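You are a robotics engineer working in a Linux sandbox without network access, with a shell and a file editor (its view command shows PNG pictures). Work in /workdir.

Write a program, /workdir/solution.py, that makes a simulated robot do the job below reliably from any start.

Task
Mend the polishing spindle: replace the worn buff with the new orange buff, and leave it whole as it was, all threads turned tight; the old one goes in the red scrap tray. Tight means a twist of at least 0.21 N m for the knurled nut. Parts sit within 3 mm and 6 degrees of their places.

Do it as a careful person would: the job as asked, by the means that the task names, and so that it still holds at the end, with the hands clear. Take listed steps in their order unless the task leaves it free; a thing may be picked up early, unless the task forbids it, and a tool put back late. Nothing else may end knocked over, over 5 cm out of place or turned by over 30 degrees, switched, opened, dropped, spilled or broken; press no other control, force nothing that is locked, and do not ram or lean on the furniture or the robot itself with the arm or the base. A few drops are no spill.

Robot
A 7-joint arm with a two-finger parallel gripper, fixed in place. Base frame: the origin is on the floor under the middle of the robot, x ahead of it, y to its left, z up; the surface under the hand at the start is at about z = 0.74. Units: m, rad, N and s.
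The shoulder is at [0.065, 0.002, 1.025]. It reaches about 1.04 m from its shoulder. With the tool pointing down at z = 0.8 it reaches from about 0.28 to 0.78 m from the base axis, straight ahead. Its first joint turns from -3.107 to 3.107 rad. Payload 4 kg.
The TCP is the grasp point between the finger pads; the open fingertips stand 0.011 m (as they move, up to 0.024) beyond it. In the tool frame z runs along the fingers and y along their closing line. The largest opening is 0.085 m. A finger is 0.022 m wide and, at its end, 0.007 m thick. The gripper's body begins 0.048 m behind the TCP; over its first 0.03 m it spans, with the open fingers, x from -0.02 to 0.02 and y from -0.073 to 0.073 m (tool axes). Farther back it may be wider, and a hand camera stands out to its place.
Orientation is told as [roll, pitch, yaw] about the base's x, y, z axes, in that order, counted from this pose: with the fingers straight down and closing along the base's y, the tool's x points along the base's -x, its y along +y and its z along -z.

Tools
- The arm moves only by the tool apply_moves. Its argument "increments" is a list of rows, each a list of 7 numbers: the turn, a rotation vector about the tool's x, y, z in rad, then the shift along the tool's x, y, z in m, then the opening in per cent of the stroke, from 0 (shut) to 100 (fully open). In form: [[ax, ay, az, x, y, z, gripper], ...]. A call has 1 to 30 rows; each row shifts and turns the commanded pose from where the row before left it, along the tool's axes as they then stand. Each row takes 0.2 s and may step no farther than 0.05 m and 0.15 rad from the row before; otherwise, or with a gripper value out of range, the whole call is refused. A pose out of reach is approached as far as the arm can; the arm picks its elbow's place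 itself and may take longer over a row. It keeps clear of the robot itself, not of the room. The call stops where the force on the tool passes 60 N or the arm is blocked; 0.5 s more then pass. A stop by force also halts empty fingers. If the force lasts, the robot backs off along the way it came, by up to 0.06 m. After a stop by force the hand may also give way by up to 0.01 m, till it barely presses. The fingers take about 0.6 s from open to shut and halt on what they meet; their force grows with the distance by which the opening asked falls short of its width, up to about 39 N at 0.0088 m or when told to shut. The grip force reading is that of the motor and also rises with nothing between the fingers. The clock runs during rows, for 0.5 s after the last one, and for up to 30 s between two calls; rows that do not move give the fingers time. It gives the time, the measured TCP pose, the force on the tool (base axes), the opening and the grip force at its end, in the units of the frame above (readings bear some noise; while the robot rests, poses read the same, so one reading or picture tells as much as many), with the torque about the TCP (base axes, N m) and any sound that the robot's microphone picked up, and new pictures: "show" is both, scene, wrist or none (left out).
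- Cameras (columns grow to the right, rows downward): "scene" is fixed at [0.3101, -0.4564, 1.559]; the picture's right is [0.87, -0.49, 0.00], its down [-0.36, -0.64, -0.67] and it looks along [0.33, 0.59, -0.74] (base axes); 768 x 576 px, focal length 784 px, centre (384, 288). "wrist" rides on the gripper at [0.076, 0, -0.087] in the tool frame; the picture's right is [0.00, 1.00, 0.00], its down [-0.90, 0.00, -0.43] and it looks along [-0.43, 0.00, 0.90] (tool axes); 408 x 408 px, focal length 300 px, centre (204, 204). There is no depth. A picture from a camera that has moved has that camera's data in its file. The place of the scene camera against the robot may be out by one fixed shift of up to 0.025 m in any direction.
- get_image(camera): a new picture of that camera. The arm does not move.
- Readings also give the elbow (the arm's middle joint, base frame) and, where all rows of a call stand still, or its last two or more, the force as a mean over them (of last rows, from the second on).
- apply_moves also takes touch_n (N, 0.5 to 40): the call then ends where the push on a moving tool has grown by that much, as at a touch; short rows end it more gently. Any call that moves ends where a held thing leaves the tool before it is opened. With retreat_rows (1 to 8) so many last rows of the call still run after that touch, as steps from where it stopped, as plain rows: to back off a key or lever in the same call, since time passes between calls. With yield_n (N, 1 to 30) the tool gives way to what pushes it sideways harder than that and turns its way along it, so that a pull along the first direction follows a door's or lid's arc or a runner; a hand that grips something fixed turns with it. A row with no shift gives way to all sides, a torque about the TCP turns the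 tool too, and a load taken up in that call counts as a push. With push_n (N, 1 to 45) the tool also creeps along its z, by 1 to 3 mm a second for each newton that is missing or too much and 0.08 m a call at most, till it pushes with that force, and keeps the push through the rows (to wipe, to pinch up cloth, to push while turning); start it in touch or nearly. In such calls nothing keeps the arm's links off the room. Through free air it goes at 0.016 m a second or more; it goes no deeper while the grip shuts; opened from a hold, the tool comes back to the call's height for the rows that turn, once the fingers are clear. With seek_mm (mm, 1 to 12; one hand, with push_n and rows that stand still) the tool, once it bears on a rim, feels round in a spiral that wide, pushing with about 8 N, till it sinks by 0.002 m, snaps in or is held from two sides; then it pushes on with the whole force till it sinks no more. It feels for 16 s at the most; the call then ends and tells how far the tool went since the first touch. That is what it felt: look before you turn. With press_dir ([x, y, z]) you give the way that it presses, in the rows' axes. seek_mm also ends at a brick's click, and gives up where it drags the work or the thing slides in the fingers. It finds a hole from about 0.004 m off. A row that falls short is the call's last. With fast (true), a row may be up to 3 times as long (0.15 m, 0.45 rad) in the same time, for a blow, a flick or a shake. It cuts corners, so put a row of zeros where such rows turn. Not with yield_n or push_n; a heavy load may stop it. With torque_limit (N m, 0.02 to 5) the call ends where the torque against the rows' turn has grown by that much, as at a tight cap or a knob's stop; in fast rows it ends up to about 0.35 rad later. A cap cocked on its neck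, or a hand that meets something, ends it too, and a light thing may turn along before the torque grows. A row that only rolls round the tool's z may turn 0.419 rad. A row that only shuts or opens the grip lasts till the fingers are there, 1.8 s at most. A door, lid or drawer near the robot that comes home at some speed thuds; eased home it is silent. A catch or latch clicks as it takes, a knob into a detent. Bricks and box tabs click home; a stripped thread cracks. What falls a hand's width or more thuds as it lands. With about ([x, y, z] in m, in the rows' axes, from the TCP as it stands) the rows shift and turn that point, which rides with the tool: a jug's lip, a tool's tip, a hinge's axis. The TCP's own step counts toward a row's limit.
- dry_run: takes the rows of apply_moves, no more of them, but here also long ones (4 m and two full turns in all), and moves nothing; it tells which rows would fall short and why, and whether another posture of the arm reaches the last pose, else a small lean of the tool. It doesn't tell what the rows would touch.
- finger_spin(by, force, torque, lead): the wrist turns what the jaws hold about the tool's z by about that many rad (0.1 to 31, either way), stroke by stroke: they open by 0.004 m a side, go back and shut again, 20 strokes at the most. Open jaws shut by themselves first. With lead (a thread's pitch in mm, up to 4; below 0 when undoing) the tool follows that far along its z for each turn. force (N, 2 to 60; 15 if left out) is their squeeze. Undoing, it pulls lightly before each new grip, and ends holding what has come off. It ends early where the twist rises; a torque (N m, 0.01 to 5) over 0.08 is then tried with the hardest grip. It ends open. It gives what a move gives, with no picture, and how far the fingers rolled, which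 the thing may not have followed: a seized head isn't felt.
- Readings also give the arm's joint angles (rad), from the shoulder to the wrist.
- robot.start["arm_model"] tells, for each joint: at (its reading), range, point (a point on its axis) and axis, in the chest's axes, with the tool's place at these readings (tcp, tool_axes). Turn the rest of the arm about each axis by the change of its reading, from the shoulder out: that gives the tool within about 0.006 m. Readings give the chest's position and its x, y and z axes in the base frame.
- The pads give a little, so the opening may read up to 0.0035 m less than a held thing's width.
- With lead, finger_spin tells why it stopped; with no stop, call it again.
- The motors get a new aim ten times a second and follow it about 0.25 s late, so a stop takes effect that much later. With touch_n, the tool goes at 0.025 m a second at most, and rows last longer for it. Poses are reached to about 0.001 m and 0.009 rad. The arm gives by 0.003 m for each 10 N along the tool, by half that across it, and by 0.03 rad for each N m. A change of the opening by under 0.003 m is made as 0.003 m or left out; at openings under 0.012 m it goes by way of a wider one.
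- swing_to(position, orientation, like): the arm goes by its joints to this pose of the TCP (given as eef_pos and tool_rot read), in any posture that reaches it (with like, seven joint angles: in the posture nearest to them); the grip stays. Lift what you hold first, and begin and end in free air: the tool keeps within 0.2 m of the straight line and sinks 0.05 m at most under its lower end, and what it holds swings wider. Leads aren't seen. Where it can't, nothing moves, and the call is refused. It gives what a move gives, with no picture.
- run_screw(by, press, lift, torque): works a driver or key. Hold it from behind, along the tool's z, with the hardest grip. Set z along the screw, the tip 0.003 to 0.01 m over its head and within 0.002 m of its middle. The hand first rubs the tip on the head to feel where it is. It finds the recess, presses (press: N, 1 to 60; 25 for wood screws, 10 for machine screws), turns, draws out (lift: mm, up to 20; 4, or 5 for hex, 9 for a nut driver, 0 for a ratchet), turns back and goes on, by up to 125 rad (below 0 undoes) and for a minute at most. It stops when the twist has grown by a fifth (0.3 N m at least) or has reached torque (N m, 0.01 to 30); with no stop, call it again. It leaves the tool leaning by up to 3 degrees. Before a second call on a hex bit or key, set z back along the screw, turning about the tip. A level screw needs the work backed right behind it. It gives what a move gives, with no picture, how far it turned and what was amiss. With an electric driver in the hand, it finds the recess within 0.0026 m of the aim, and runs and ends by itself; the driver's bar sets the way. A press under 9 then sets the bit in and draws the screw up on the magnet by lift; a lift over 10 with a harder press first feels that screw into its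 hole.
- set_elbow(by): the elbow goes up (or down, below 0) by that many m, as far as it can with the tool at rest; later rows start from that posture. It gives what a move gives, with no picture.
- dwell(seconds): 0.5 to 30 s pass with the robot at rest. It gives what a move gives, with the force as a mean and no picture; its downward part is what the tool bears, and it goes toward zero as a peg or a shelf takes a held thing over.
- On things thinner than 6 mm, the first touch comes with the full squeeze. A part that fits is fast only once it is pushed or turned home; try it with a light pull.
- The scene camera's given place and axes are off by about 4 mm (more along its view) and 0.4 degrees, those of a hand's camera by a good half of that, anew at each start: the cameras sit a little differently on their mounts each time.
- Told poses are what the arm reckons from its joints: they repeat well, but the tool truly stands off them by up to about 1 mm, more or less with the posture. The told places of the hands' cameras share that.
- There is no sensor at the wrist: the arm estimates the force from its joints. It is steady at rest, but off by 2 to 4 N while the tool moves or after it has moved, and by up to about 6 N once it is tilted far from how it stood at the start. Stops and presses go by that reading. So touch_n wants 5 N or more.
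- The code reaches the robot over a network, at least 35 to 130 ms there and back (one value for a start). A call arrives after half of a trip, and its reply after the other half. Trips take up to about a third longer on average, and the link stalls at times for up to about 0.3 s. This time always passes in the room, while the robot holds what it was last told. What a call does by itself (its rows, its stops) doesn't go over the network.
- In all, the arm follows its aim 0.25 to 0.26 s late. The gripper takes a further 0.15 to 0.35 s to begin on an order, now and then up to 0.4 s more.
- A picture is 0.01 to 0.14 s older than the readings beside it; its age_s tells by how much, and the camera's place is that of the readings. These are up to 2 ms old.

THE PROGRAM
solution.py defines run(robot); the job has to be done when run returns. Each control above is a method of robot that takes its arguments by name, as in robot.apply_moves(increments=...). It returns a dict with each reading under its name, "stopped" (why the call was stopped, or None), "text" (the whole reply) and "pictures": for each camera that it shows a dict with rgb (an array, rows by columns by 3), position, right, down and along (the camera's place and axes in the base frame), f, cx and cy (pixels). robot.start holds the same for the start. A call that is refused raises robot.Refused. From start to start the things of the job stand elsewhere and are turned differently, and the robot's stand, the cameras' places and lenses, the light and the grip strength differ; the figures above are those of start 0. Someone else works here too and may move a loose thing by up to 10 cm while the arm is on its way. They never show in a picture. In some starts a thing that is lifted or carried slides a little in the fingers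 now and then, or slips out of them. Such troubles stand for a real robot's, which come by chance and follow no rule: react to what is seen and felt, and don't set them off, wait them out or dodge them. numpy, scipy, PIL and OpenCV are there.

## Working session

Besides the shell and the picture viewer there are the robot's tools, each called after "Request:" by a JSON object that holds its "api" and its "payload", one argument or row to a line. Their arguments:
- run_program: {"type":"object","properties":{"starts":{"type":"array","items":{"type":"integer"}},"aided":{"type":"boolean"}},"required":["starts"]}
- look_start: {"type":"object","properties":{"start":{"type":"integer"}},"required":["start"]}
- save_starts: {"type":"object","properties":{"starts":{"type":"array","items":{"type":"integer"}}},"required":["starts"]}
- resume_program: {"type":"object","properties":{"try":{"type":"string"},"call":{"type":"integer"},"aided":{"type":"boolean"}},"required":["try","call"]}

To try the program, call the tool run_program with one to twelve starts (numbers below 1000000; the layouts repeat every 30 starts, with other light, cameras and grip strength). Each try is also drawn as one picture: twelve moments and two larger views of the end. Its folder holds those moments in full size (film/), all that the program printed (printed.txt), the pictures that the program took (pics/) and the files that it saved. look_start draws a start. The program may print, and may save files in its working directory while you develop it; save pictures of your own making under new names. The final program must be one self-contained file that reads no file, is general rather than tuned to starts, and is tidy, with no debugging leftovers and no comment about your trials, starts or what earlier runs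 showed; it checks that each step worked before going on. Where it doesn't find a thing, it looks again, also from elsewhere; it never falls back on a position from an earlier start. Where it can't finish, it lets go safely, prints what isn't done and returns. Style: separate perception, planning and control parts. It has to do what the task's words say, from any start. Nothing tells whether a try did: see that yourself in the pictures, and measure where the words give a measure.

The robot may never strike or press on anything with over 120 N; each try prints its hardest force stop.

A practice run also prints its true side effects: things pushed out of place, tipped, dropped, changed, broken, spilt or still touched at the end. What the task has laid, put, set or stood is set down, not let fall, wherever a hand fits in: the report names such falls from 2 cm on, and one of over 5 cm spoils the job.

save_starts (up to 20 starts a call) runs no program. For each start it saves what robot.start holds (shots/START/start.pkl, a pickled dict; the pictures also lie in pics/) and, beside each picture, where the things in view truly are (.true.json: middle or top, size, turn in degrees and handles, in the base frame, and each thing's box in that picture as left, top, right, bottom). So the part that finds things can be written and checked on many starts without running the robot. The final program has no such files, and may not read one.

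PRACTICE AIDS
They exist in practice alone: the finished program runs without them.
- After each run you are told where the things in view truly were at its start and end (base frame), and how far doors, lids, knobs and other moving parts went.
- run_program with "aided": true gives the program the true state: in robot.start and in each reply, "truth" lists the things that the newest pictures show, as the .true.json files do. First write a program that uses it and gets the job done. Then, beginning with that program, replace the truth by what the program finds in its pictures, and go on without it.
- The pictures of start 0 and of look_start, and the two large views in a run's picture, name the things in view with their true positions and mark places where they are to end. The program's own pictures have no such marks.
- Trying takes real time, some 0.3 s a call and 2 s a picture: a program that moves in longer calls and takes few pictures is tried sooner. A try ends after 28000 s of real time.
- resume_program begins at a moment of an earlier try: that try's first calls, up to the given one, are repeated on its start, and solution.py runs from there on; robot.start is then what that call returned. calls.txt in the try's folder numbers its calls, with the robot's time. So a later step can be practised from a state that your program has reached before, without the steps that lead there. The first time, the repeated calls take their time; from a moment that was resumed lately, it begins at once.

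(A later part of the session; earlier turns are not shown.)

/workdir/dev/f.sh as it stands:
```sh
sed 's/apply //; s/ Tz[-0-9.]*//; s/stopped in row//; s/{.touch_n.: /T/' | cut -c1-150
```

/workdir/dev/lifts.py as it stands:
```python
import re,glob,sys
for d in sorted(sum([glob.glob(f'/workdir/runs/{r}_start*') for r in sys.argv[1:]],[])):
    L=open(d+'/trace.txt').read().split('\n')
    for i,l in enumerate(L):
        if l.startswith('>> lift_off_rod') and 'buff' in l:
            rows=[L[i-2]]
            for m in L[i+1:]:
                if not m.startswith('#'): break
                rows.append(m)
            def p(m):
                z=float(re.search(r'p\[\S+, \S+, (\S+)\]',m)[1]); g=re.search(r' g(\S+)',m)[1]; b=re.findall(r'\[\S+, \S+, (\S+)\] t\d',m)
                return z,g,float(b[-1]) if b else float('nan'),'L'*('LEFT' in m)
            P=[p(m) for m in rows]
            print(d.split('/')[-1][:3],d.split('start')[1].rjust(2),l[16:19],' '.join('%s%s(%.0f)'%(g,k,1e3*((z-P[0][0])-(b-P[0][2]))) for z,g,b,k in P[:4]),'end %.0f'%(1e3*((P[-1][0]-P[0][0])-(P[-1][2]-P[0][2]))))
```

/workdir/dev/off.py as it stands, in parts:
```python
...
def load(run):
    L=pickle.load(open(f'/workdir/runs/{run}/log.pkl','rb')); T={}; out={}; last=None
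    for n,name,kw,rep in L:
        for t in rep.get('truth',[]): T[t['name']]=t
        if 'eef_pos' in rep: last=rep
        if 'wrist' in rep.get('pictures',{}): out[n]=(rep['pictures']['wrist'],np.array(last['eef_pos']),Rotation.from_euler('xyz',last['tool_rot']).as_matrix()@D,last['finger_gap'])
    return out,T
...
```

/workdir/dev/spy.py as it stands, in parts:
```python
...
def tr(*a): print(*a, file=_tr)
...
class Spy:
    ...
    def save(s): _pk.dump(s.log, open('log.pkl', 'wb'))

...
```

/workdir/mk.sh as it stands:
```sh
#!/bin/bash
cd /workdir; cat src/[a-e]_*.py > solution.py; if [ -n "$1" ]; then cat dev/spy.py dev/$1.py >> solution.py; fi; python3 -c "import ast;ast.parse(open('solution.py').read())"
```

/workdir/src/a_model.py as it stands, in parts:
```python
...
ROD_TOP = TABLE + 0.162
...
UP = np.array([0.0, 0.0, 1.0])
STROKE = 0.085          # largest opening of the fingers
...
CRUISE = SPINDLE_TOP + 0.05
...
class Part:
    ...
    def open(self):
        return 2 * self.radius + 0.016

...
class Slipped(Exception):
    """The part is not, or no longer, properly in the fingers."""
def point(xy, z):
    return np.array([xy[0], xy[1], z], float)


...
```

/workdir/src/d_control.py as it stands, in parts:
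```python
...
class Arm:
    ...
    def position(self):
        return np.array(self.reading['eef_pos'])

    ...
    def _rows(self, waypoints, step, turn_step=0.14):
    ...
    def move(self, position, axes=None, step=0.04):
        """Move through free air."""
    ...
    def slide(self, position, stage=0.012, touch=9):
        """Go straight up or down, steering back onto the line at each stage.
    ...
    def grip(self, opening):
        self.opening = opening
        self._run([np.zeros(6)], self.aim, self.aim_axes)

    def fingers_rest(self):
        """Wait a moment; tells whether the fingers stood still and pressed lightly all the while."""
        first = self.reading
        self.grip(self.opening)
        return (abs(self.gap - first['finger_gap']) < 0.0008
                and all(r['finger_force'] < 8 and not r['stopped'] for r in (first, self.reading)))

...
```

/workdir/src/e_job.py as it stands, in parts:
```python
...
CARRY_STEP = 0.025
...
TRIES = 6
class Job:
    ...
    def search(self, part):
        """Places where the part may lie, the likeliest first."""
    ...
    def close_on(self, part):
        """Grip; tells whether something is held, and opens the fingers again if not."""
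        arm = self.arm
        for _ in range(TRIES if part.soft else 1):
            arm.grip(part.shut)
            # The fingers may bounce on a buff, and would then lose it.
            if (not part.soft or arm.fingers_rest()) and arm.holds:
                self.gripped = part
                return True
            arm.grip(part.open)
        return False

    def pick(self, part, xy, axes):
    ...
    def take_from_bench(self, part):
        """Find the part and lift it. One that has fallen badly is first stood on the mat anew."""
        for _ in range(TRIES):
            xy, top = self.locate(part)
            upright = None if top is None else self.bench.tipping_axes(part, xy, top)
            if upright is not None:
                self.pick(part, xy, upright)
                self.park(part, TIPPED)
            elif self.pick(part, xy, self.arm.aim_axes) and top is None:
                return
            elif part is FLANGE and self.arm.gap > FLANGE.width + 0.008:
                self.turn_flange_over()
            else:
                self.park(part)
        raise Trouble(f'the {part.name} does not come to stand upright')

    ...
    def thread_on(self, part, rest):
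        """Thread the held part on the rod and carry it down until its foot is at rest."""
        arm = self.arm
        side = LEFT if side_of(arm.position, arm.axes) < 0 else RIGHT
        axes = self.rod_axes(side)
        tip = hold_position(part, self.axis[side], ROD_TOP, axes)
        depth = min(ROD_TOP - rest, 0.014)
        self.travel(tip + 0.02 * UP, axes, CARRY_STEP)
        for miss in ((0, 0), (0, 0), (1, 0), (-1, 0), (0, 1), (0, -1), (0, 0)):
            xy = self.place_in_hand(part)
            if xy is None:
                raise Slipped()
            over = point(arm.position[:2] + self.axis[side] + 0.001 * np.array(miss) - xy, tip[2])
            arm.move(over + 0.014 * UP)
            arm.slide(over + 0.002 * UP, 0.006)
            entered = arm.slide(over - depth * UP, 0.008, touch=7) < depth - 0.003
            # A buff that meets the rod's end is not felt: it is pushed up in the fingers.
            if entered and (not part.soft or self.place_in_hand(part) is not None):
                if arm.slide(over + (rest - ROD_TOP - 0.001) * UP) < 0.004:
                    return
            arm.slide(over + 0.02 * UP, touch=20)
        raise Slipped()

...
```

```bash
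cd /workdir && for r in 029_start12 029_start20 029_start22; do echo == $r; grep -A15 '>> thread_on lower spacer' runs/$r/trace.txt | sed 's/the commanded pose now.*|//' | sh dev/f.sh | tail -12; done; python3 - <<'E'
import pickle
L=pickle.load(open('/workdir/runs/034_start28/log.pkl','rb'))
for n,name,kw,rep in L:
    if n in (353,354,363): print(n,kw,rep['text'][:700],[ (t['centre'],t['tilt']) for t in rep['truth'] if 'spacer' in t['name']])
E
```

```text
== 029_start12
>> place_in_hand lower spacer
   fit r13.0 z0.936 at [ 0.6952 -0.0395] moved [-1.   1.1] r13.70 s0.83
<< place_in_hand [ 0.6952 -0.0395]
#295 t495 n1  p[0.6943, -0.0349, 0.9427] F[0.7, 1.0, 0.5] g25.2/33.7 black [0.696, -0.041, 0.922] t0
#296 t497 n2 T9} p[0.6942, -0.0351, 0.937] F[0.8, 0.1, 0.8] g25.2/34.2 black [0.696, -0.041, 0.917] t0
#297 t498 n2 T9} p[0.6945, -0.0351, 0.9317] F[0.9, 0.0, 0.4] g25.2/33.7 black [0.696, -0.041, 0.911] t0
#298 t499 n3 T7} p[0.6943, -0.0349, 0.929] F[0.6, -0.5, -0.5] g25.2/34.0  3: TOUCH;  black [0.696, -0.041, 0.909] t0
#299 t500 n3 T7} p[0.6945, -0.0348, 0.9206] F[-1.7, -0.1, 2.2] g25.2/34.1 black [0.696, -0.04, 0.9] t0
#300 t501 n2 T7} p[0.6944, -0.035, 0.9159] F[-0.5, 0.5, 1.2] g25.2/33.8 black [0.696, -0.041, 0.895] t0
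#301 t503 n4 T9} p[0.6943, -0.0351, 0.9041] F[-2.1, 1.5, 2.9] g25.2/33.7 black [0.695, -0.041, 0.884] t0
#302 t504 n4 T9} p[0.6943, -0.0351, 0.9041] F[-1.1, 0.6, 1.8] g25.2/33.4  4: TOUCH;  black [0.695, -0.041, 0.884] t0
#303 t505 n4 T20} p[0.6943, -0.0351, 0.915] F[-3.1, 1.3, -0.8] g25.2/33.8 black [0.696, -0.041, 0.895] t0
== 029_start20
>> place_in_hand lower spacer
   fit r13.0 z0.936 at [0.5445 0.0618] moved [-0.7  1.4] r13.56 s0.74
<< place_in_hand [0.5445 0.0618]
#361 t558 n1  p[0.5421, 0.0647, 0.9436] F[0.7, 0.3, -0.1] g26.0/38.5 black [0.545, 0.059, 0.923] t1
#362 t559 n2 T9} p[0.542, 0.0643, 0.9369] F[1.2, 0.3, 0.6] g26.0/39.0 black [0.545, 0.059, 0.917] t1
#363 t560 n2 T9} p[0.5421, 0.0644, 0.9311] F[0.5, -0.2, 0.6] g26.0/38.7 black [0.545, 0.059, 0.911] t1
#364 t561 n3 T7} p[0.5419, 0.0647, 0.9231] F[0.7, -0.1, 0.5] g26.0/38.9 black [0.545, 0.059, 0.903] t1
#365 t562 n2 T7} p[0.5419, 0.0646, 0.9159] F[1.9, 1.4, 1.1] g26.0/38.8 black [0.545, 0.059, 0.896] t1
#366 t564 n4 T9} p[0.5423, 0.0646, 0.9041] F[-1.3, 3.2, 2.4] g26.0/38.8 black [0.545, 0.059, 0.884] t1
#367 t565 n4 T9} p[0.5421, 0.0647, 0.9037] F[-0.2, 0.3, -1.6] g26.0/38.7  3: TOUCH;  black [0.545, 0.059, 0.883] t1
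#368 t566 n4 T20} p[0.5421, 0.0646, 0.9156] F[0.7, 2.6, -2.3] g26.0/38.8 black [0.545, 0.059, 0.895] t1
#369 t568 n4 T20} p[0.5421, 0.0645, 0.9276] F[0.8, 3.6, -2.1] g26.0/38.8 black [0.545, 0.059, 0.907] t1
== 029_start22
>> place_in_hand lower spacer
   fit r13.0 z0.936 at [0.6437 0.011 ] moved [-0.3  0.2] r12.95 s0.49
<< place_in_hand [0.6437 0.011 ]
#305 t511 n1  p[0.6419, 0.0172, 0.9434] F[-1.0, -0.3, 0.0] g25.6/34.1 black [0.645, 0.01, 0.923] t0
#306 t512 n2 T9} p[0.6411, 0.0167, 0.9367] F[-1.3, 0.5, -0.5] g25.6/34.5 black [0.645, 0.01, 0.916] t0
#307 t513 n2 T9} p[0.6418, 0.0155, 0.9319] F[0.1, 0.7, 1.0] g25.6/33.6 black [0.645, 0.009, 0.911] t0
#308 t514 n3 T7} p[0.6422, 0.0169, 0.9236] F[1.3, 0.0, -0.2] g25.6/34.0 black [0.646, 0.01, 0.903] t0
#309 t516 n3 T7} p[0.6421, 0.0168, 0.9157] F[-1.3, 1.2, 0.6] g25.6/33.8 black [0.646, 0.01, 0.895] t0
#310 t517 n4 T9} p[0.6423, 0.0169, 0.9041] F[-0.6, 0.4, -0.2] g25.6/33.8 black [0.646, 0.01, 0.884] t0
#311 t518 n4 T9} p[0.6422, 0.0171, 0.904] F[-0.1, 0.3, -0.1] g25.6/34.0  3: TOUCH;  black [0.646, 0.01, 0.884] t0
#312 t520 n4 T20} p[0.6417, 0.0161, 0.9164] F[-1.0, -1.1, -1.5] g25.6/34.1 black [0.645, 0.009, 0.896] t0
#313 t521 n4 T20} p[0.6414, 0.0163, 0.9279] F[0.3, -0.3, -2.5] g25.6/34.1 black [0.645, 0.009, 0.908] t0
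353 {'increments': [[0.0, 0.0, 0.0, -0.0019262276626891039, -1.3797517498984835e-05, 0.0023000112860522997, 0.0], [0.0, 0.0, 0.0, -0.0019262276626891039, -1.3797517498984835e-05, 0.0023000112860522997, 0.0], [0.0, 0.0, 0.0, -0.0019262276626891039, -1.3797517498984835e-05, 0.0023000112860522997, 0.0], [0.0, 0.0, 0.0, -0.0019262276626891039, -1.3797517498984835e-05, 0.0023000112860522997, 0.0]], 'show': 'none', 'touch_n': 9} t: 548.6
eef_pos: [0.5921, 0.1169, 0.9044]
tool_rot: [-0.002, 0.698, 2.124]
contact_force: [0.0, 0.5, 0.2]
torque: [-0.11, 0.42, 0.02]
finger_gap: 0.0252
finger_force: 37.9
joint angles: [0.777, 0.719, 0.309, 1.571, 0.62, 0.962, -1.941]
elbow: [0.263, 0.191, 1.34]
joints allow a turn about the tool's z of: [2.443, -5.411]
chest position: [-0.0001, 0.0, 1.025]
chest axes: [[1.0, 0.0, 0.0001], [0.0, 1.0, 0.0], [-0.0001, 0.0, 1.0]] [([0.596, 0.11, 0.884], 0)]
354 {'increments': [[0.0, 0.0, 0.0, -0.0019180895459381393, -7.21033925511358e-06, 0.002306839912453788, 0.0], [0.0, 0.0, 0.0, -0.0019180895459381393, -7.21033925511358e-06, 0.002306839912453788, 0.0], [0.0, 0.0, 0.0, -0.0019180895459381393, -7.21033925511358e-06, 0.002306839912453788, 0.0], [0.0, 0.0, 0.0, -0.0019180895459381393, -7.21033925511358e-06, 0.002306839912453788, 0.0]], 'show': 'none', 'touch_n': 9} t: 549.9
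eef_pos: [0.592, 0.1167, 0.9044]
tool_rot: [-0.005, 0.7, 2.123]
contact_force: [2.0, -0.5, -1.1]
torque: [-0.09, 0.34, -0.17]
finger_gap: 0.0252
finger_force: 37.5
joint angles: [0.778, 0.717, 0.312, 1.574, 0.62, 0.96, -1.943]
elbow: [0.2622, 0.1909, 1.3401]
joints allow a turn about the tool's z of: [2.443, -5.411]
chest position: [0.0, 0.0, 1.025]
chest axes: [[1.0, 0.0, 0.0], [0.0, 1.0, 0.0], [0.0, 0.0, 1.0]]
stopped in row 3: the force on the tool changed by as much as was asked; the commanded pose now lies on the row's line, as far along as the tool got [([0.595, 0.11, 0.884], 0)]
363 {'increments': [[0.0, 0.0, 0.0, -0.001663924979082551, 1.5855077431995468e-07, 0.0020850677848514476, 0.0], [0.0, 0.0, 0.0, -0.001663924979082551, 1.5855077431995468e-07, 0.0020850677848514476, 0.0], [0.0, 0.0, 0.0, -0.001663924979082551, 1.5855077431995468e-07, 0.0020850677848514476, 0.0]], 'show': 'none', 'touch_n': 7} t: 559.1
eef_pos: [0.5924, 0.1167, 0.93]
tool_rot: [-0.005, 0.698, 2.122]
contact_force: [0.8, -0.3, 0.0]
torque: [0.01, 0.11, 0.05]
finger_gap: 0.0252
finger_force: 37.7
joint angles: [0.778, 0.681, 0.312, 1.548, 0.607, 1.009, -1.901]
elbow: [0.2529, 0.183, 1.351]
joints allow a turn about the tool's z of: [2.443, -5.236]
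chest position: [0.0, 0.0, 1.025]
chest axes: [[1.0, 0.0, 0.0], [0.0, 1.0, 0.0], [0.0, 0.0, 1.0]]
stopped in row 3: the force on the tool changed by as much as was asked; the commanded pose now lies on the row's line, as far along as the tool got [([0.596, 0.11, 0.909], 0)]
```

```bash
cd /workdir && sed -n '676,700p' runs/034_start28/trace.txt | sed 's/the commanded pose now.*|//' | sh dev/f.sh; echo; sed -n '588,612p' runs/034_start28/trace.txt | sed 's/the commanded pose now.*|//' | sh dev/f.sh; python3 - <<'E'
import re,glob
for d in sorted(glob.glob('/workdir/runs/02[89]_start*')+glob.glob('/workdir/runs/034_start*')):
    t=open(d+'/trace.txt').read()
    for m in re.finditer(r'>> thread_on (.*?buff)[-0-9. ]+\n((?:(?!>> recover).)*?)>> let_go',t,re.S):
        last=[l for l in m[2].split('\n') if l.startswith('#')][-1]
        g=re.search(r'p\[.*?, .*?, (.*?)\] .* g(\S+)/(\S+) .*\[.*, .*, (.*?)\] t(\d+)',last)
        if g and (float(g[3])<0.9 or int(g[5])>2): print(d.split('/')[-1],m[1],g.groups())
E
```

```text
>> thread_on white buff 0.852
#524 t755 n7  p[0.4652, 0.2484, 0.9646] F[2.5, 0.2, 0.6] g48.4/4.5 white [0.468, 0.247, 0.957] t24
#525 t757 n8  p[0.5934, 0.1154, 0.9635] F[2.9, 0.2, -0.3] g48.4/4.5 white [0.595, 0.112, 0.956] t24
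#526 t758 n1  p[0.5928, 0.115, 0.9465] F[0.7, -0.7, -0.2] g48.4/4.8 white [0.594, 0.111, 0.939] t24
>> place_in_hand white buff
   fit r26.0 z0.938 at [0.5955 0.11  ] moved [ 0.2 -1. ] r25.50 s0.72
<< place_in_hand [0.5955 0.11  ]
#528 t759 n1  p[0.5931, 0.1164, 0.9402] F[0.6, -0.6, 0.6] g48.4/4.7 white [0.594, 0.112, 0.933] t24
#529 t760 n2 T9} p[0.5924, 0.1157, 0.9344] F[0.6, -0.9, -0.9] g48.4/4.8 white [0.594, 0.112, 0.927] t24
#530 t761 n2 T9} p[0.5925, 0.1159, 0.9286] F[1.5, -1.0, -0.5] g48.4/4.4 white [0.594, 0.112, 0.921] t24
#531 t762 n3 T7} p[0.593, 0.1159, 0.9208] F[2.1, -1.1, 0.1] g48.4/4.4 white [0.594, 0.112, 0.913] t24
#532 t764 n3 T7} p[0.5923, 0.1158, 0.9141] F[0.5, -2.0, 3.6] g48.0/4.1 white [0.593, 0.112, 0.906] t24
#533 t764 n1 T7} p[0.5924, 0.1158, 0.9138] F[-0.5, -2.0, 6.3] g48.0/4.9 white [0.593, 0.112, 0.906] t24
#534 t765 n1 T7} p[0.5924, 0.1157, 0.9132] F[-0.3, -1.9, 6.1] g48.0/3.8 white [0.593, 0.112, 0.906] t24
>> place_in_hand white buff
   fit r26.0 z0.905 at [0.5952 0.111 ] moved [ 0.2 -0.7] r25.66 s0.71
<< place_in_hand [0.5952 0.111 ]
#536 t767 n4 T9} p[0.5928, 0.1158, 0.9049] F[2.1, -1.2, 0.4] g48.0/3.6  3: LEFT | white [0.594, 0.111, 0.904] t16
#537 t768 n4 T9} p[0.5927, 0.1156, 0.8931] F[2.2, -1.1, -0.2] g48.0/2.9 white [0.595, 0.11, 0.893] t5
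#538 t769 n4 T9} p[0.5926, 0.116, 0.8806] F[1.4, -0.4, 0.4] g47.6/3.3 white [0.595, 0.11, 0.881] t2
#539 t770 n2 T9} p[0.5927, 0.116, 0.8761] F[1.3, -1.3, 0.5] g48.0/3.9 white [0.595, 0.11, 0.876] t2
>> let_go white buff
#540 t771 n1  p[0.5927, 0.116, 0.8759] F[1.5, -1.3, -0.1] g68.4/0.0 white [0.595, 0.11, 0.86] t0
#541 t773 n5  p[0.5931, 0.1159, 0.9636] F[1.2, -1.3, -1.0] g68.4/0.1 white [0.595, 0.11, 0.86] t0
>> put_on steel flange

>> thread_on yellow buff 0.822
#461 t678 n7  p[0.54, 0.422, 0.9638] F[1.2, 0.7, -0.8] g48.4/2.6 yellow[0.545, 0.418, 0.947] t0
#462 t681 n13  p[0.5929, 0.1147, 0.9641] F[1.1, -0.4, -0.3] g48.4/2.6 yellow[0.596, 0.109, 0.948] t0
#463 t682 n1  p[0.5927, 0.1146, 0.9472] F[1.4, 0.4, 0.5] g48.4/3.0 yellow[0.595, 0.108, 0.931] t0
>> place_in_hand yellow buff
   fit r26.0 z0.939 at [0.595  0.1095] moved [-0.1 -1.1] r26.51 s1.00
<< place_in_hand [0.595  0.1095]
#465 t683 n1  p[0.5924, 0.1167, 0.9405] F[1.4, 0.5, 0.6] g48.4/2.5 yellow[0.595, 0.11, 0.924] t0
#466 t684 n2 T9} p[0.5939, 0.1164, 0.9348] F[1.5, 0.4, 0.2] g48.4/2.8 yellow[0.597, 0.11, 0.919] t0
#467 t685 n2 T9} p[0.5928, 0.1167, 0.9283] F[1.4, -0.1, 0.0] g48.4/2.4 yellow[0.596, 0.111, 0.912] t0
#468 t686 n3 T7} p[0.5926, 0.1157, 0.9198] F[1.7, -0.6, 0.0] g48.4/2.5 yellow[0.595, 0.109, 0.904] t3
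#469 t687 n2 T7} p[0.5931, 0.1155, 0.9136] F[0.2, -2.0, 1.5] g47.6/1.1  2: LEFT | yellow[0.595, 0.11, 0.898] t3
>> place_in_hand yellow buff
   fit r26.0 z0.905 at [0.5952 0.1113] moved [-0.3 -0.2] r26.67 s0.88
<< place_in_hand [0.5952 0.1113]
#471 t688 n4 T9} p[0.5929, 0.1152, 0.9008] F[1.9, -0.5, -0.4] g48.0/2.0 yellow[0.595, 0.11, 0.885] t3
#472 t690 n4 T9} p[0.5927, 0.1155, 0.89] F[1.0, -3.1, 1.0] g48.0/1.8 yellow[0.595, 0.11, 0.874] t0
#473 t691 n4 T9} p[0.593, 0.1162, 0.8769] F[0.1, -1.8, 1.1] g48.0/1.6 yellow[0.595, 0.11, 0.861] t0
#474 t692 n4 T9} p[0.5928, 0.1161, 0.8655] F[-0.5, -2.8, 1.6] g48.0/1.6 yellow[0.595, 0.11, 0.85] t0
#475 t694 n4 T9} p[0.5931, 0.116, 0.8539] F[-0.8, -3.2, 1.8] g48.0/1.4 yellow[0.595, 0.11, 0.838] t1
#476 t695 n3 T9} p[0.5932, 0.1158, 0.8458] F[-0.7, -3.4, 1.9] g48.0/1.5 yellow[0.595, 0.11, 0.83] t0
>> let_go yellow buff
#477 t696 n1  p[0.5932, 0.1166, 0.8453] F[1.4, -1.1, 0.3] g68.0/0.0 yellow[0.595, 0.11, 0.83] t0
#478 t698 n6  p[0.5932, 0.1162, 0.9643] F[0.3, -0.4, -0.4] g68.0/0.0 yellow[0.595, 0.11, 0.83] t0
>> put_on upper spacer
028_start10 new buff ('0.8155', '46.4', '0.1', '0.842', '3')
028_start15 upper spacer -1.2 0.838
#356 t561 apply n7  p[0.556, -0.0112, 0.9642] F[-1.4, -0.8, -2.0] Tz-0.01 g25.3/42.2 black [0.559, -0.019, 0.944] t0
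#357 t563 apply n6  p[0.6928, -0.034, 0.9632] F[-1.7, 0.9, -0.5] Tz-0.07 g25.3/41.4 black [0.695, -0.041, 0.943] t0
#358 t564 apply n1  p[0.6924, -0.0325, 0.9497] F[-0.4, 0.5, 0.0] Tz-0.06 g25.3/42.0 black [0.695, -0.04, 0.93] t0
>> place_in_hand upper spacer
   fit r13.0 z0.937 at [ 0.6945 -0.0393] moved [-0.  -0.4] r13.01 s0.80
<< place_in_hand [ 0.6945 -0.0393]
#360 t565 apply n1  p[0.6931, -0.0327, 0.9431] F[1.0, -2.6, 1.6] Tz-0.06 g25.3/41.9 black [0.696, -0.04, 0.923] t0
#361 t566 apply n2 {'touch_n': 9} p[0.6932, -0.0328, 0.9366] F[0.3, -0.7, 1.0] Tz-0.21 g25.3/42.3 black [0.696, -0.04, 0.917] t0
#362 t566 apply n2 {'touch_n': 9} p[0.6927, -0.0323, 0.9315] F[-0.1, 1.1, 0.7] Tz-0.18 g25.3/41.8 black [0.695, -0.04, 0.912] t0
#363 t568 apply n3 {'touch_n': 7} p[0.6923, -0.0332, 0.9231] F[0.5, 0.5, -0.3] Tz-0.14 g25.3/41.6 black [0.695, -0.041, 0.903] t0
#364 t569 apply n2 {'touch_n': 7} p[0.6928, -0.0324, 0.915] F[0.4, 1.3, 3.8] Tz-0.25 g25.3/41.9 black [0.695, -0.04, 0.895] t0
#365 t570 apply n4 {'touch_n': 9} p[0.6923, -0.0323, 0.9035] F[-0.5, -0.5, 1.3] Tz-0.02 g25.3/42.2 black [0.695, -0.04, 0.884] t0
#366 t571 apply n4 {'touch_n': 9} p[0.6928, -0.0321, 0.8912] F[-1.0, 0.7, 0.5] Tz0.02 g25.3/41.6 black [0.695, -0.04, 0.871] t0
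#367 t573 apply n4 {'touch_n': 9} p[0.6923, -0.0325, 0.8798] F[-0.1, -1.4, 4.0] Tz-0.02 g25.3/41.9 black [0.695, -0.04, 0.86] t0
#368 t574 apply n4 {'touch_n': 9} p[0.6927, -0.0328, 0.8675] F[0.5, 0.2, -0.1] Tz-0.19 g25.3/41.5 black [0.695, -0.04, 0.848] t0
#369 t575 apply n1 {'touch_n': 9} p[0.6927, -0.0323, 0.865] F[-0.9, 2.1, 2.1] Tz-0.07 g25.3/41.3 black [0.695, -0.04, 0.845] t0
>> let_go upper spacer
#370 t576 apply n1  p[0.6926, -0.0323, 0.8647] F[-0.8, 2.2, 1.2] Tz-0.07 g42.0/0.1 black [0.695, -0.04, 0.845] t0
#371 t577 apply n5  p[0.6922, -0.033, 0.9647] F[-0.2, 0.6, 0.3] Tz-0.11 g42.0/0.1 black [0.695, -0.04, 0.845] t0
>> put_on white buff
>> take_from_bench white buff
#372 t579 apply n6  p[0.6278, 0.1704, 0.9638] F[-0.9, -0.4, -2.4] Tz0.02 g68.0/0.0 white [0.631, 0.165, 0.748] t0
#373 t580 apply n4  p[0.6272, 0.1697, 0.824] F[0.2, 0.9, 1.0] Tz-0.24 g68.0/0.1 white [0.631, 0.165, 0.748] t0
>> look_for white buff [0.63  0.166] 0.74
   fit r26.0 z0.756 at [0.6303 0.1663] moved [0.3 0.3] r25.78 s1.00
<< look_for [0.6303 0.1663]
#375 t581 apply n1  p[0.6277, 0.1693, 0.7892] F[-1.7, 0.4, 1.5] Tz-0.04 g68.0/0.1 white [0.631, 0.165, 0.748] t0
   fit r26.0 z0.756 at [0.6301 0.1661] moved [-0.2 -0.3] r25.69 s1.00
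#377 t582 apply n1  p[0.6273, 0.1694, 0.7846] F[-1.9, -0.1, 0.0] Tz-0.03 g68.0/0.0 white [0.631, 0.165, 0.748] t0
#378 t583 apply n3 {'touch_n': 7} p[0.627, 0.1698, 0.774] F[1.9, 0.2, 0.5] Tz-0.28 g68.0/0.1 white [0.631, 0.165, 0.748] t0
#379 t584 apply n3 {'touch_n': 7} p[0.6273, 0.1705, 0.765] F[-1.7, -0.4, -0.1] Tz0.07 g68.0/0.0 white [0.631, 0.165, 0.748] t0
#380 t586 apply n1  p[0.6271, 0.1706, 0.7652] F[-0.6, -1.2, -0.7] Tz0.04 g48.5/5.6 stopped in row 1: LEFT | white [0.631, 0.165, 0.748] t0
#381 t587 apply n2  p[0.6267, 0.1697, 0.7944] F[-2.3, -0.3, -1.2] Tz-0.07 g48.5/1.4 white [0.631, 0.164, 0.777] t0
<< take_from_bench -1.2
>> thread_on white buff ('0.8763', '48.0', '0.8', '0.86', '0')
```

```bash
cd /workdir && grep -A32 '>> thread_on new buff' runs/028_start10/trace.txt | sed 's/the commanded pose now.*|//' | sh dev/f.sh | head -60
```

```text
>> thread_on new buff -1.2 0.792
#286 t488 n7  p[0.7251, -0.1644, 0.9643] F[0.2, 1.4, -0.1] g47.6/3.7 new or[0.726, -0.169, 0.947] t0
#287 t490 n8  p[0.5945, -0.0361, 0.9652] F[1.3, -0.6, -1.7] g47.6/4.3 new or[0.596, -0.04, 0.948] t0
#288 t490 n1  p[0.5948, -0.0356, 0.9463] F[0.2, 1.4, -0.1] g47.6/3.8 new or[0.596, -0.04, 0.929] t0
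>> place_in_hand new buff
   fit r26.0 z0.938 at [ 0.5961 -0.0402] moved [ 0.  -0.2] r25.40 s1.00
<< place_in_hand [ 0.5961 -0.0402]
#290 t491 n1  p[0.5941, -0.0359, 0.9404] F[0.1, 1.2, -0.2] g47.6/3.9 new or[0.596, -0.04, 0.923] t0
#291 t492 n2 T9} p[0.5943, -0.0363, 0.9344] F[-1.4, 0.8, 0.0] g47.6/4.1 new or[0.596, -0.04, 0.917] t0
#292 t493 n2 T9} p[0.594, -0.0355, 0.9285] F[0.8, 0.5, -0.4] g47.6/4.1 new or[0.595, -0.039, 0.911] t0
#293 t494 n3 T7} p[0.5936, -0.0362, 0.9194] F[-0.3, 0.5, 1.5] g47.6/3.2 new or[0.595, -0.04, 0.902] t1
#294 t496 n2 T7} p[0.5938, -0.0375, 0.9151] F[0.1, 0.4, 1.7] g47.6/2.3  2: LEFT | new or[0.595, -0.04, 0.898] t1
#295 t497 n1 T7} p[0.5942, -0.0372, 0.9135] F[-2.2, -1.6, 1.7] g47.6/3.3 new or[0.595, -0.04, 0.897] t1
>> place_in_hand new buff
   fit r26.0 z0.905 at [ 0.595  -0.0408] moved [-0.5  0.7] r25.47 s1.00
<< place_in_hand [ 0.595  -0.0408]
#297 t499 n4 T9} p[0.594, -0.0374, 0.9016] F[-3.0, -2.7, 2.9] g47.3/2.8 new or[0.595, -0.04, 0.885] t1
#298 t500 n4 T9} p[0.5936, -0.0368, 0.8909] F[-4.3, -1.3, 2.7] g47.3/2.4 new or[0.595, -0.04, 0.877] t1
#299 t502 n4 T9} p[0.5936, -0.0361, 0.8787] F[-2.7, -2.0, 1.2] g47.3/2.8  4: TOUCH;  new or[0.595, -0.04, 0.87] t0
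#300 t503 n4 T9} p[0.5941, -0.0361, 0.8698] F[-5.0, -1.2, 4.8] g47.3/3.2 new or[0.595, -0.04, 0.863] t1
#301 t504 n4 T9} p[0.5939, -0.036, 0.8577] F[-3.8, -1.7, 3.7] g47.3/3.2 new or[0.595, -0.04, 0.86] t1
#302 t506 n4 T9} p[0.5945, -0.0365, 0.8463] F[-5.8, -3.9, 4.2] g47.6/3.4 new or[0.595, -0.04, 0.859] t3
#303 t507 n4 T9} p[0.5944, -0.0344, 0.8334] F[-5.1, 1.0, 2.9] g47.3/2.1 new or[0.595, -0.04, 0.857] t2
#304 t508 n4 T9} p[0.5955, -0.0349, 0.8197] F[-0.5, 2.2, -2.8] g46.4/0.2 new or[0.595, -0.04, 0.849] t3
#305 t509 n2 T9} p[0.5942, -0.0351, 0.8155] F[0.8, 1.9, -0.9] g46.4/0.1 new or[0.595, -0.04, 0.842] t3
>> let_go new buff
#306 t511 n1  p[0.5942, -0.0351, 0.8155] F[0.6, 1.3, -1.4] g68.4/0.1 new or[0.595, -0.04, 0.8] t0
#307 t513 n8  p[0.594, -0.0346, 0.9649] F[0.1, -0.2, 0.2] g68.4/0.2 new or[0.595, -0.04, 0.8] t0
>> put_on lower spacer
>> take_from_bench lower spacer
#308 t514 n8  p[0.5595, 0.1316, 0.9652] F[0.5, 0.7, -0.7] g42.3/0.2 out of reach, approached as far as the arm can: row 5 (row 5: joint 1, 6 at its en
>> clear_hands
#309 t516 n1  p[0.56, 0.1311, 0.9643] F[1.4, -0.2, -0.4] g85.3/0.1 black [0.462, -0.049, 0.747] t0
```

```bash
cd /workdir && cat > dev/drops.py <<'E'
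import re,glob,sys,collections
R=collections.defaultdict(list)
for d in sorted(sum([glob.glob(f'/workdir/runs/{a}_start*') for a in sys.argv[1:]],[])):
    L=open(d+'/trace.txt').read().split('\n'); cur=None
    for i,l in enumerate(L):
        m=re.match(r'>> thread_on (.*?buff)',l)
        if m: cur=m[1]; F=[]
        if l.startswith('>> recover'): cur=None
        if cur and "'touch_n': 9" in l: f=eval(re.search(r'F(\[.*?\])',l)[1]); F.append((f[0]**2+f[1]**2)**.5)
        if cur and l.startswith('>> let_go'):
            z=lambda l: float(re.search(r', ([0-9.]+)\] t\d+$',l)[1])
            a=L[i-1]
            try: R[cur].append('%s:%.0f/%.0f'%(d.split('start')[1],(z(a)-z(L[i+1]))*1e3,max(F[2:])))
            except TypeError: pass
            cur=None
for k,v in R.items(): print(k,' '.join(v))
E
python3 dev/drops.py 028; python3 dev/drops.py 029 034; python3 dev/lifts.py 034
```

```text
new buff 10:42/7 11:0/1 12:0/3 14:0/2 15:0/3 16:3/6 17:1/5 18:0/2 5:0/3
white buff 11:0/3 12:0/3 14:0/1 15:0/3 16:0/4 18:0/2 5:0/4
yellow buff 12:2/5 14:0/2 15:0/5 16:0/4 17:0/2 18:0/4 5:0/4
new buff 10:0/3 12:0/3 13:0/6 17:0/2 19:0/2 20:0/3 22:0/6 23:0/2 24:0/5 12:0/2 21:0/5 25:0/4 26:0/3 27:0/3 28:0/3 29:0/3
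yellow buff 10:0/2 12:0/2 13:0/4 17:0/2 19:0/2 20:0/2 22:0/4 23:0/2 24:0/4 12:0/3 21:0/3 25:0/1 26:0/2 27:0/4 28:0/3 29:0/4
white buff 10:0/1 13:0/4 17:0/3 19:0/2 20:0/1 22:0/1 23:0/3 24:0/4 12:0/2 21:0/4 25:0/1 26:0/3 27:0/3 28:16/2 29:0/1
034 12 whi 47.6/2.0(0) 47.6/2.0(0) 47.6/2.0(0) 47.9/1.8(0) end -0
034 12 yel 47.6/2.5(0) 47.6/2.4(-1) 47.6/2.7(0) 47.6/1.4(-0) end 0
034 12 wor 47.9/2.0(0) 47.6/1.7(-0) 47.9/2.3(1) 47.9/2.7(1) end 1
034 21 whi 47.9/2.0(0) 47.9/1.3(-0) 47.9/1.7(0) 47.9/2.0(1) end 0
034 21 yel 48.3/1.7(0) 48.3/1.2(0) 48.3/1.5L(-0) 48.3/1.4(-0) end -0
034 21 wor 47.3/2.9(0) 47.3/3.0(-0) 47.3/2.9(-0) 47.3/3.2(0) end -0
034 25 whi 48.4/2.9(0) 48.4/2.6(-0) 48.4/2.6(-0) 48.4/2.6(-0) end -0
034 25 yel 48.4/2.5(0) 48.4/2.7(0) 48.4/2.5(-0) 48.0/1.9L(-0) end -0
034 25 wor 48.4/2.2(0) 48.4/2.2(-0) 48.4/2.9(-1) 48.4/2.1(-0) end 0
034 26 whi 48.8/2.9(0) 48.8/1.9(-0) 48.3/3.0(-0) 47.6/0.2L(35) end 94
034 26 whi 48.3/2.7(0) 48.8/3.1(-0) 48.8/2.9(0) 48.8/3.2(0) end 0
034 26 yel 48.8/2.5(0) 48.3/1.9L(0) 48.3/2.3(0) 48.8/2.6(1) end 1
034 26 wor 48.3/2.4(0) 48.3/2.3(0) 48.3/2.4(1) 48.3/3.0(1) end 0
034 27 whi 47.7/3.0(0) 47.7/3.8(0) 47.7/3.1(-0) 47.7/2.9(0) end 0
034 27 yel 48.0/1.7(0) 48.0/2.2(-0) 48.0/2.2(0) 48.0/1.7(0) end -0
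034 27 wor 47.7/3.1(0) 47.7/3.3(-0) 47.7/2.9(0) 47.7/2.9(-1) end -0
034 28 whi 48.8/2.8(0) 48.8/2.6(0) 48.8/2.2(0) 48.8/2.0(-0) end 0
034 28 yel 48.4/2.8(0) 48.4/3.0(-0) 48.4/2.2(1) 48.4/2.2(1) end 1
034 28 wor 48.4/3.1(0) 48.0/2.8(2) 48.0/3.3L(5) 48.0/3.8(5) end 5
034 29 whi 47.6/2.1(0) 47.6/2.5(-0) 47.6/2.5(-0) 47.6/2.7(0) end -0
034 29 yel 47.6/2.2(0) 47.6/2.8(-0) 47.6/2.6(-0) 47.6/2.5(0) end 0
034 29 wor 48.3/1.7(0) 47.9/2.0(0) 47.9/1.3(-1) 47.9/1.5(-1) end 0
```

```bash
cd /workdir && python3 - <<'E'
p='src/e_job.py'; s=open(p).read()
s=s.replace('''                if arm.slide(over + (rest - ROD_TOP - 0.001) * UP) < 0.004:
                    return
            arm.slide(over + 0.02 * UP, touch=20)
''','''                short = arm.slide(over + (rest - ROD_TOP - 0.001) * UP)
                if not arm.holds:
                    break
                if short < 0.004:
                    return
            arm.slide(over + 0.02 * UP, touch=20)
''')
s=s.replace('''        for _ in range(TRIES if part.soft else 1):
            arm.grip(part.shut)
            # The fingers may bounce on a buff, and would then lose it.
            if (not part.soft or arm.fingers_rest()) and arm.holds:
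                self.gripped = part
                return True
            arm.grip(part.open)
        return False
''','''        for _ in range(TRIES):
            arm.grip(part.shut)
            # The fingers may bounce on a buff, and would then lose it.
            steady = not part.soft or arm.fingers_rest()
            if steady and arm.holds:
                self.gripped = part
                return True
            arm.grip(part.open)
            if steady:
                break
        return False
''')
open(p,'w').write(s)
E
python3 - <<'E'
import re,glob
# cases in which the fingers rested without holding, and a later try did hold
for d in sorted(glob.glob('/workdir/runs/034_start*')):
    L=open(d+'/trace.txt').read().split('\n')
    for i in range(len(L)-4):
        g=[re.search(r'apply n1 .* g(\S+)/(\S+)',l) for l in L[i:i+5]]
        if all(g) and 45<float(g[0][1])<54 and 45<float(g[1][1])<54 and float(g[2][1])>65 and 45<float(g[3][1])<54 and float(g[4][2])>0.4: print(d[-7:],i,[m.groups() for m in g])
E
cat > dev/t8.py <<'E'
_rng = None
_travel = Job.travel
_dropped = {}
def travel(self, goal, axes, step=0.04):
    arm, part = self.arm, self.gripped
    if step == CARRY_STEP and arm.holds and _dropped.get(part, 0) < 1 and _rng.random() < 0.3:
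        _dropped[part] = 1
        arm.move(point(arm.position, max(arm.position[2], CRUISE)))
        f = _rng.uniform(0.25, 0.75); mid = point(arm.position + f * (goal - arm.position), CRUISE)
        if np.linalg.norm(mid[:2] - self.spindle) > 0.05:
            rows = arm._rows([(mid, arm.aim_axes)], step); n = len(rows)
            inc = [[*map(float, r), 100.0 if k >= n - 2 else float(100 * arm.opening / STROKE)] for k, r in enumerate(rows)]
            arm.reading = arm.robot.apply_moves(increments=inc + [[0, 0, 0, 0, 0, 0, 100]] * 8, show='wrist')
            arm.aim, arm.aim_axes = arm.position, arm.axes
            tr('!! DROPPED', part.name)
            raise Slipped()
    return _travel(self, goal, axes, step)
Job.travel = travel
_run = run
def run(robot):
    global _rng
    _rng = np.random.default_rng(int(abs(robot.start['pictures']['wrist']['rgb'].astype(int).sum())))
    spy = Spy(robot)
    try: _run(spy)
    finally: spy.save()
E
./mk.sh t8
```

```text
start21 150 [('46.5', '12.9'), ('48.3', '1.4'), ('68.3', '0.0'), ('48.3', '1.9'), ('48.3', '2.0')]
start21 393 [('48.6', '2.3'), ('48.3', '2.7'), ('68.3', '0.1'), ('48.3', '2.8'), ('48.3', '2.4')]
start21 567 [('46.9', '18.1'), ('48.3', '1.3'), ('68.3', '0.0'), ('47.6', '2.8'), ('47.6', '1.9')]
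start27 154 [('49.3', '1.5'), ('49.3', '3.8'), ('68.5', '0.1'), ('48.6', '2.3'), ('48.6', '1.8')]
start27 157 [('48.6', '2.3'), ('48.6', '1.8'), ('68.8', '0.1'), ('47.7', '3.8'), ('47.7', '3.0')]
start28 580 [('48.8', '1.8'), ('48.4', '2.4'), ('68.4', '0.1'), ('48.4', '3.0'), ('48.4', '3.2')]
start29 493 [('45.6', '29.4'), ('49.0', '0.1'), ('68.0', '0.1'), ('47.3', '2.2'), ('47.3', '2.5')]
```

Request:
{"api": "run_program", "payload": {
  "starts": [1,4,9,14,22,27],
  "aided": true
}}

```text
start 1: the program ran to its end; ended at 1042 s after 575 calls; force stops 0; side effects: none; picture: runs/042_start1/film.png
truly, at the start (base frame, m): new orange buff middle [0.689, -0.24, 0.748], turned -8.0 degrees; black spacer middle [0.595, 0.01, 0.815], turned -90.0 degrees; yellow buff middle [0.595, 0.01, 0.83], turned -90.0 degrees; black spacer middle [0.595, 0.01, 0.845], turned -90.0 degrees; white buff middle [0.595, 0.01, 0.86], turned -90.0 degrees; steel flange middle [0.595, 0.01, 0.874], turned -90.0 degrees; knurled nut middle [0.595, 0.01, 0.887], turned -90.0 degrees; red tip cap middle [0.595, 0.01, 0.905], turned -90.0 degrees; worn buff middle [0.595, 0.01, 0.8], turned -90.0 degrees; red scrap tray top [0.655, 0.23, 0.744], turned -90.0 degrees
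truly, at the end (base frame, m): new orange buff middle [0.595, 0.01, 0.8], turned 10.0 degrees; black spacer middle [0.595, 0.01, 0.815], turned -118.0 degrees; yellow buff middle [0.595, 0.01, 0.83], turned -83.0 degrees; black spacer middle [0.595, 0.01, 0.845], turned -88.0 degrees; white buff middle [0.595, 0.01, 0.86], turned -106.0 degrees; steel flange middle [0.595, 0.01, 0.874], turned -89.0 degrees; knurled nut middle [0.595, 0.01, 0.887], turned 94.0 degrees; red tip cap middle [0.595, 0.01, 0.905], turned -88.0 degrees; worn buff middle [0.653, 0.233, 0.752], turned -65.0 degrees; red scrap tray top [0.655, 0.23, 0.744], turned -90.0 degrees; scrap tray middle [0.655, 0.23, 0.754], turned -90.0 degrees; leaflet middle [0.872, 0.082, 0.873], turned -88.0 degrees; orange bung middle [0.775, 0.635, 0.756], turned -90.0 degrees

start 4: the program ran to its end; ended at 1149 s after 631 calls; force stops 0; side effects: none; picture: runs/042_start4/film.png
truly, at the start (base frame, m): new orange buff middle [0.611, -0.174, 0.748], turned -23.0 degrees; yellow buff middle [0.595, 0.01, 0.83], turned -90.0 degrees; white buff middle [0.595, 0.01, 0.86], turned -90.0 degrees; steel flange middle [0.595, 0.01, 0.874], turned -90.0 degrees; knurled nut middle [0.595, 0.01, 0.887], turned -90.0 degrees; red tip cap middle [0.595, 0.01, 0.905], turned -90.0 degrees; worn buff middle [0.595, 0.01, 0.8], turned -90.0 degrees; red scrap tray top [0.655, 0.23, 0.744], turned -90.0 degrees
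truly, at the end (base frame, m): new orange buff middle [0.595, 0.01, 0.8], turned -7.0 degrees; yellow buff middle [0.595, 0.01, 0.83], turned -94.0 degrees; white buff middle [0.595, 0.01, 0.86], turned -88.0 degrees; steel flange middle [0.595, 0.01, 0.874], turned -90.0 degrees; knurled nut middle [0.595, 0.01, 0.887], turned 174.0 degrees; red tip cap middle [0.595, 0.01, 0.905], turned -88.0 degrees; worn buff middle [0.654, 0.231, 0.752], turned -69.0 degrees; red scrap tray top [0.655, 0.23, 0.744], turned -90.0 degrees; scrap tray middle [0.655, 0.23, 0.754], turned -90.0 degrees; orange bung middle [0.775, 0.635, 0.756], turned -90.0 degrees

start 9: the program ran to its end; ended at 1316 s after 753 calls; force stops 0; side effects: buff cap on the floor; picture: runs/042_start9/film.png
truly, at the start (base frame, m): new orange buff middle [0.618, -0.134, 0.748], turned 77.0 degrees; yellow buff middle [0.595, 0.01, 0.83], turned -90.0 degrees; white buff middle [0.595, 0.01, 0.86], turned -90.0 degrees; steel flange middle [0.595, 0.01, 0.874], turned -90.0 degrees; knurled nut middle [0.595, 0.01, 0.887], turned -90.0 degrees; red tip cap middle [0.595, 0.01, 0.905], turned -90.0 degrees; worn buff middle [0.595, 0.01, 0.8], turned -90.0 degrees; red scrap tray top [0.655, 0.23, 0.744], turned -90.0 degrees
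truly, at the end (base frame, m): new orange buff middle [0.595, 0.01, 0.8], turned 3.0 degrees; yellow buff middle [0.595, 0.01, 0.83], turned -164.0 degrees; white buff middle [0.595, 0.01, 0.86], turned -84.0 degrees; steel flange middle [0.595, 0.01, 0.874], turned -115.0 degrees; knurled nut middle [0.595, 0.01, 0.887], turned 147.0 degrees; worn buff middle [0.655, 0.232, 0.752], turned -67.0 degrees; red scrap tray top [0.655, 0.23, 0.744], turned -90.0 degrees; leaflet middle [0.922, -0.084, 0.873], turned -88.0 degrees; scrap tray middle [0.655, 0.23, 0.754], turned -90.0 degrees
Stopped: the tip cap is not to be found. Not done: put on the tip cap; check that the worn buff is still in the tray

start 14: the program ran to its end; ended at 1429 s after 826 calls; force stops 0; side effects: none; picture: runs/042_start14/film.png
truly, at the start (base frame, m): new orange buff middle [0.74, -0.1, 0.748], turned -12.0 degrees; yellow buff middle [0.645, 0.06, 0.83], turned -90.0 degrees; white buff middle [0.645, 0.06, 0.86], turned -90.0 degrees; steel flange middle [0.645, 0.06, 0.874], turned -90.0 degrees; knurled nut middle [0.645, 0.06, 0.887], turned -90.0 degrees; red tip cap middle [0.645, 0.06, 0.905], turned -90.0 degrees; worn buff middle [0.645, 0.06, 0.8], turned -90.0 degrees; red scrap tray top [0.705, 0.28, 0.744], turned -90.0 degrees
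truly, at the end (base frame, m): new orange buff middle [0.645, 0.06, 0.8], turned -1.0 degrees; yellow buff middle [0.645, 0.06, 0.83], turned -63.0 degrees; black spacer middle [0.645, 0.06, 0.845], turned -95.0 degrees; white buff middle [0.611, 0.158, 0.752], turned -174.0 degrees; steel flange middle [0.645, 0.06, 0.858], turned -88.0 degrees; knurled nut middle [0.645, 0.06, 0.887], turned -138.0 degrees; red tip cap middle [0.541, 0.181, 0.749], turned -94.0 degrees; worn buff middle [0.701, 0.282, 0.752], turned 178.0 degrees; red scrap tray top [0.705, 0.28, 0.744], turned -90.0 degrees; scrap tray middle [0.705, 0.28, 0.754], turned -90.0 degrees
Stopped: the tip cap does not come to stand upright. Not done: put on the tip cap; check that the worn buff is still in the tray

start 22: the program ran to its end; ended at 1214 s after 648 calls; force stops 0; side effects: none; picture: runs/042_start22/film.png
truly, at the start (base frame, m): new orange buff middle [0.607, -0.166, 0.748], turned -160.0 degrees; yellow buff middle [0.645, 0.01, 0.83], turned -90.0 degrees; white buff middle [0.645, 0.01, 0.86], turned -90.0 degrees; steel flange middle [0.645, 0.01, 0.874], turned -90.0 degrees; knurled nut middle [0.645, 0.01, 0.887], turned -90.0 degrees; red tip cap middle [0.645, 0.01, 0.905], turned -90.0 degrees; worn buff middle [0.645, 0.01, 0.8], turned -90.0 degrees; red scrap tray top [0.705, 0.23, 0.744], turned -90.0 degrees
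truly, at the end (base frame, m): new orange buff middle [0.645, 0.01, 0.8], turned -148.0 degrees; yellow buff middle [0.645, 0.01, 0.83], turned -81.0 degrees; white buff middle [0.645, 0.01, 0.86], turned -90.0 degrees; steel flange middle [0.645, 0.01, 0.874], turned -91.0 degrees; knurled nut middle [0.645, 0.01, 0.887], turned 167.0 degrees; red tip cap middle [0.645, 0.01, 0.905], turned -99.0 degrees; worn buff middle [0.702, 0.231, 0.752], turned -73.0 degrees; red scrap tray top [0.705, 0.23, 0.744], turned -90.0 degrees; scrap tray middle [0.705, 0.23, 0.754], turned -90.0 degrees

start 27: the program ran to its end; ended at 753 s after 465 calls; force stops 0; side effects: none; picture: runs/042_start27/film.png
truly, at the start (base frame, m): new orange buff middle [0.611, -0.143, 0.748], turned 177.0 degrees; yellow buff middle [0.545, 0.01, 0.83], turned -90.0 degrees; white buff middle [0.545, 0.01, 0.86], turned -90.0 degrees; steel flange middle [0.545, 0.01, 0.874], turned -90.0 degrees; knurled nut middle [0.545, 0.01, 0.887], turned -90.0 degrees; red tip cap middle [0.545, 0.01, 0.905], turned -90.0 degrees; worn buff middle [0.545, 0.01, 0.8], turned -90.0 degrees; red scrap tray top [0.605, 0.23, 0.744], turned -90.0 degrees
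truly, at the end (base frame, m): new orange buff middle [0.545, 0.01, 0.8], turned -168.0 degrees; black spacer middle [0.545, 0.01, 0.815], turned -84.0 degrees; yellow buff middle [0.468, 0.067, 0.762], turned -65.0 degrees; black spacer middle [0.495, 0.049, 0.755], turned -71.0 degrees; white buff middle [0.462, 0.214, 0.748], turned -65.0 degrees; steel flange middle [0.39, 0.079, 0.746], turned -79.0 degrees; knurled nut middle [0.476, 0.101, 0.746], turned -69.0 degrees; red tip cap middle [0.446, 0.135, 0.749], turned -74.0 degrees; worn buff middle [0.604, 0.232, 0.752], turned -121.0 degrees; red scrap tray top [0.605, 0.23, 0.744], turned -90.0 degrees; scrap tray middle [0.605, 0.23, 0.754], turned -90.0 degrees; leaflet middle [0.776, 0.043, 0.873], turned -90.0 degrees
Stopped: the yellow buff is not to be found. Not done: put on the yellow buff; put on the upper spacer; put on the white buff; put on the steel flange; put on the knurled nut; tighten the nut; put on the tip cap; check that the worn buff is still in the tray
```

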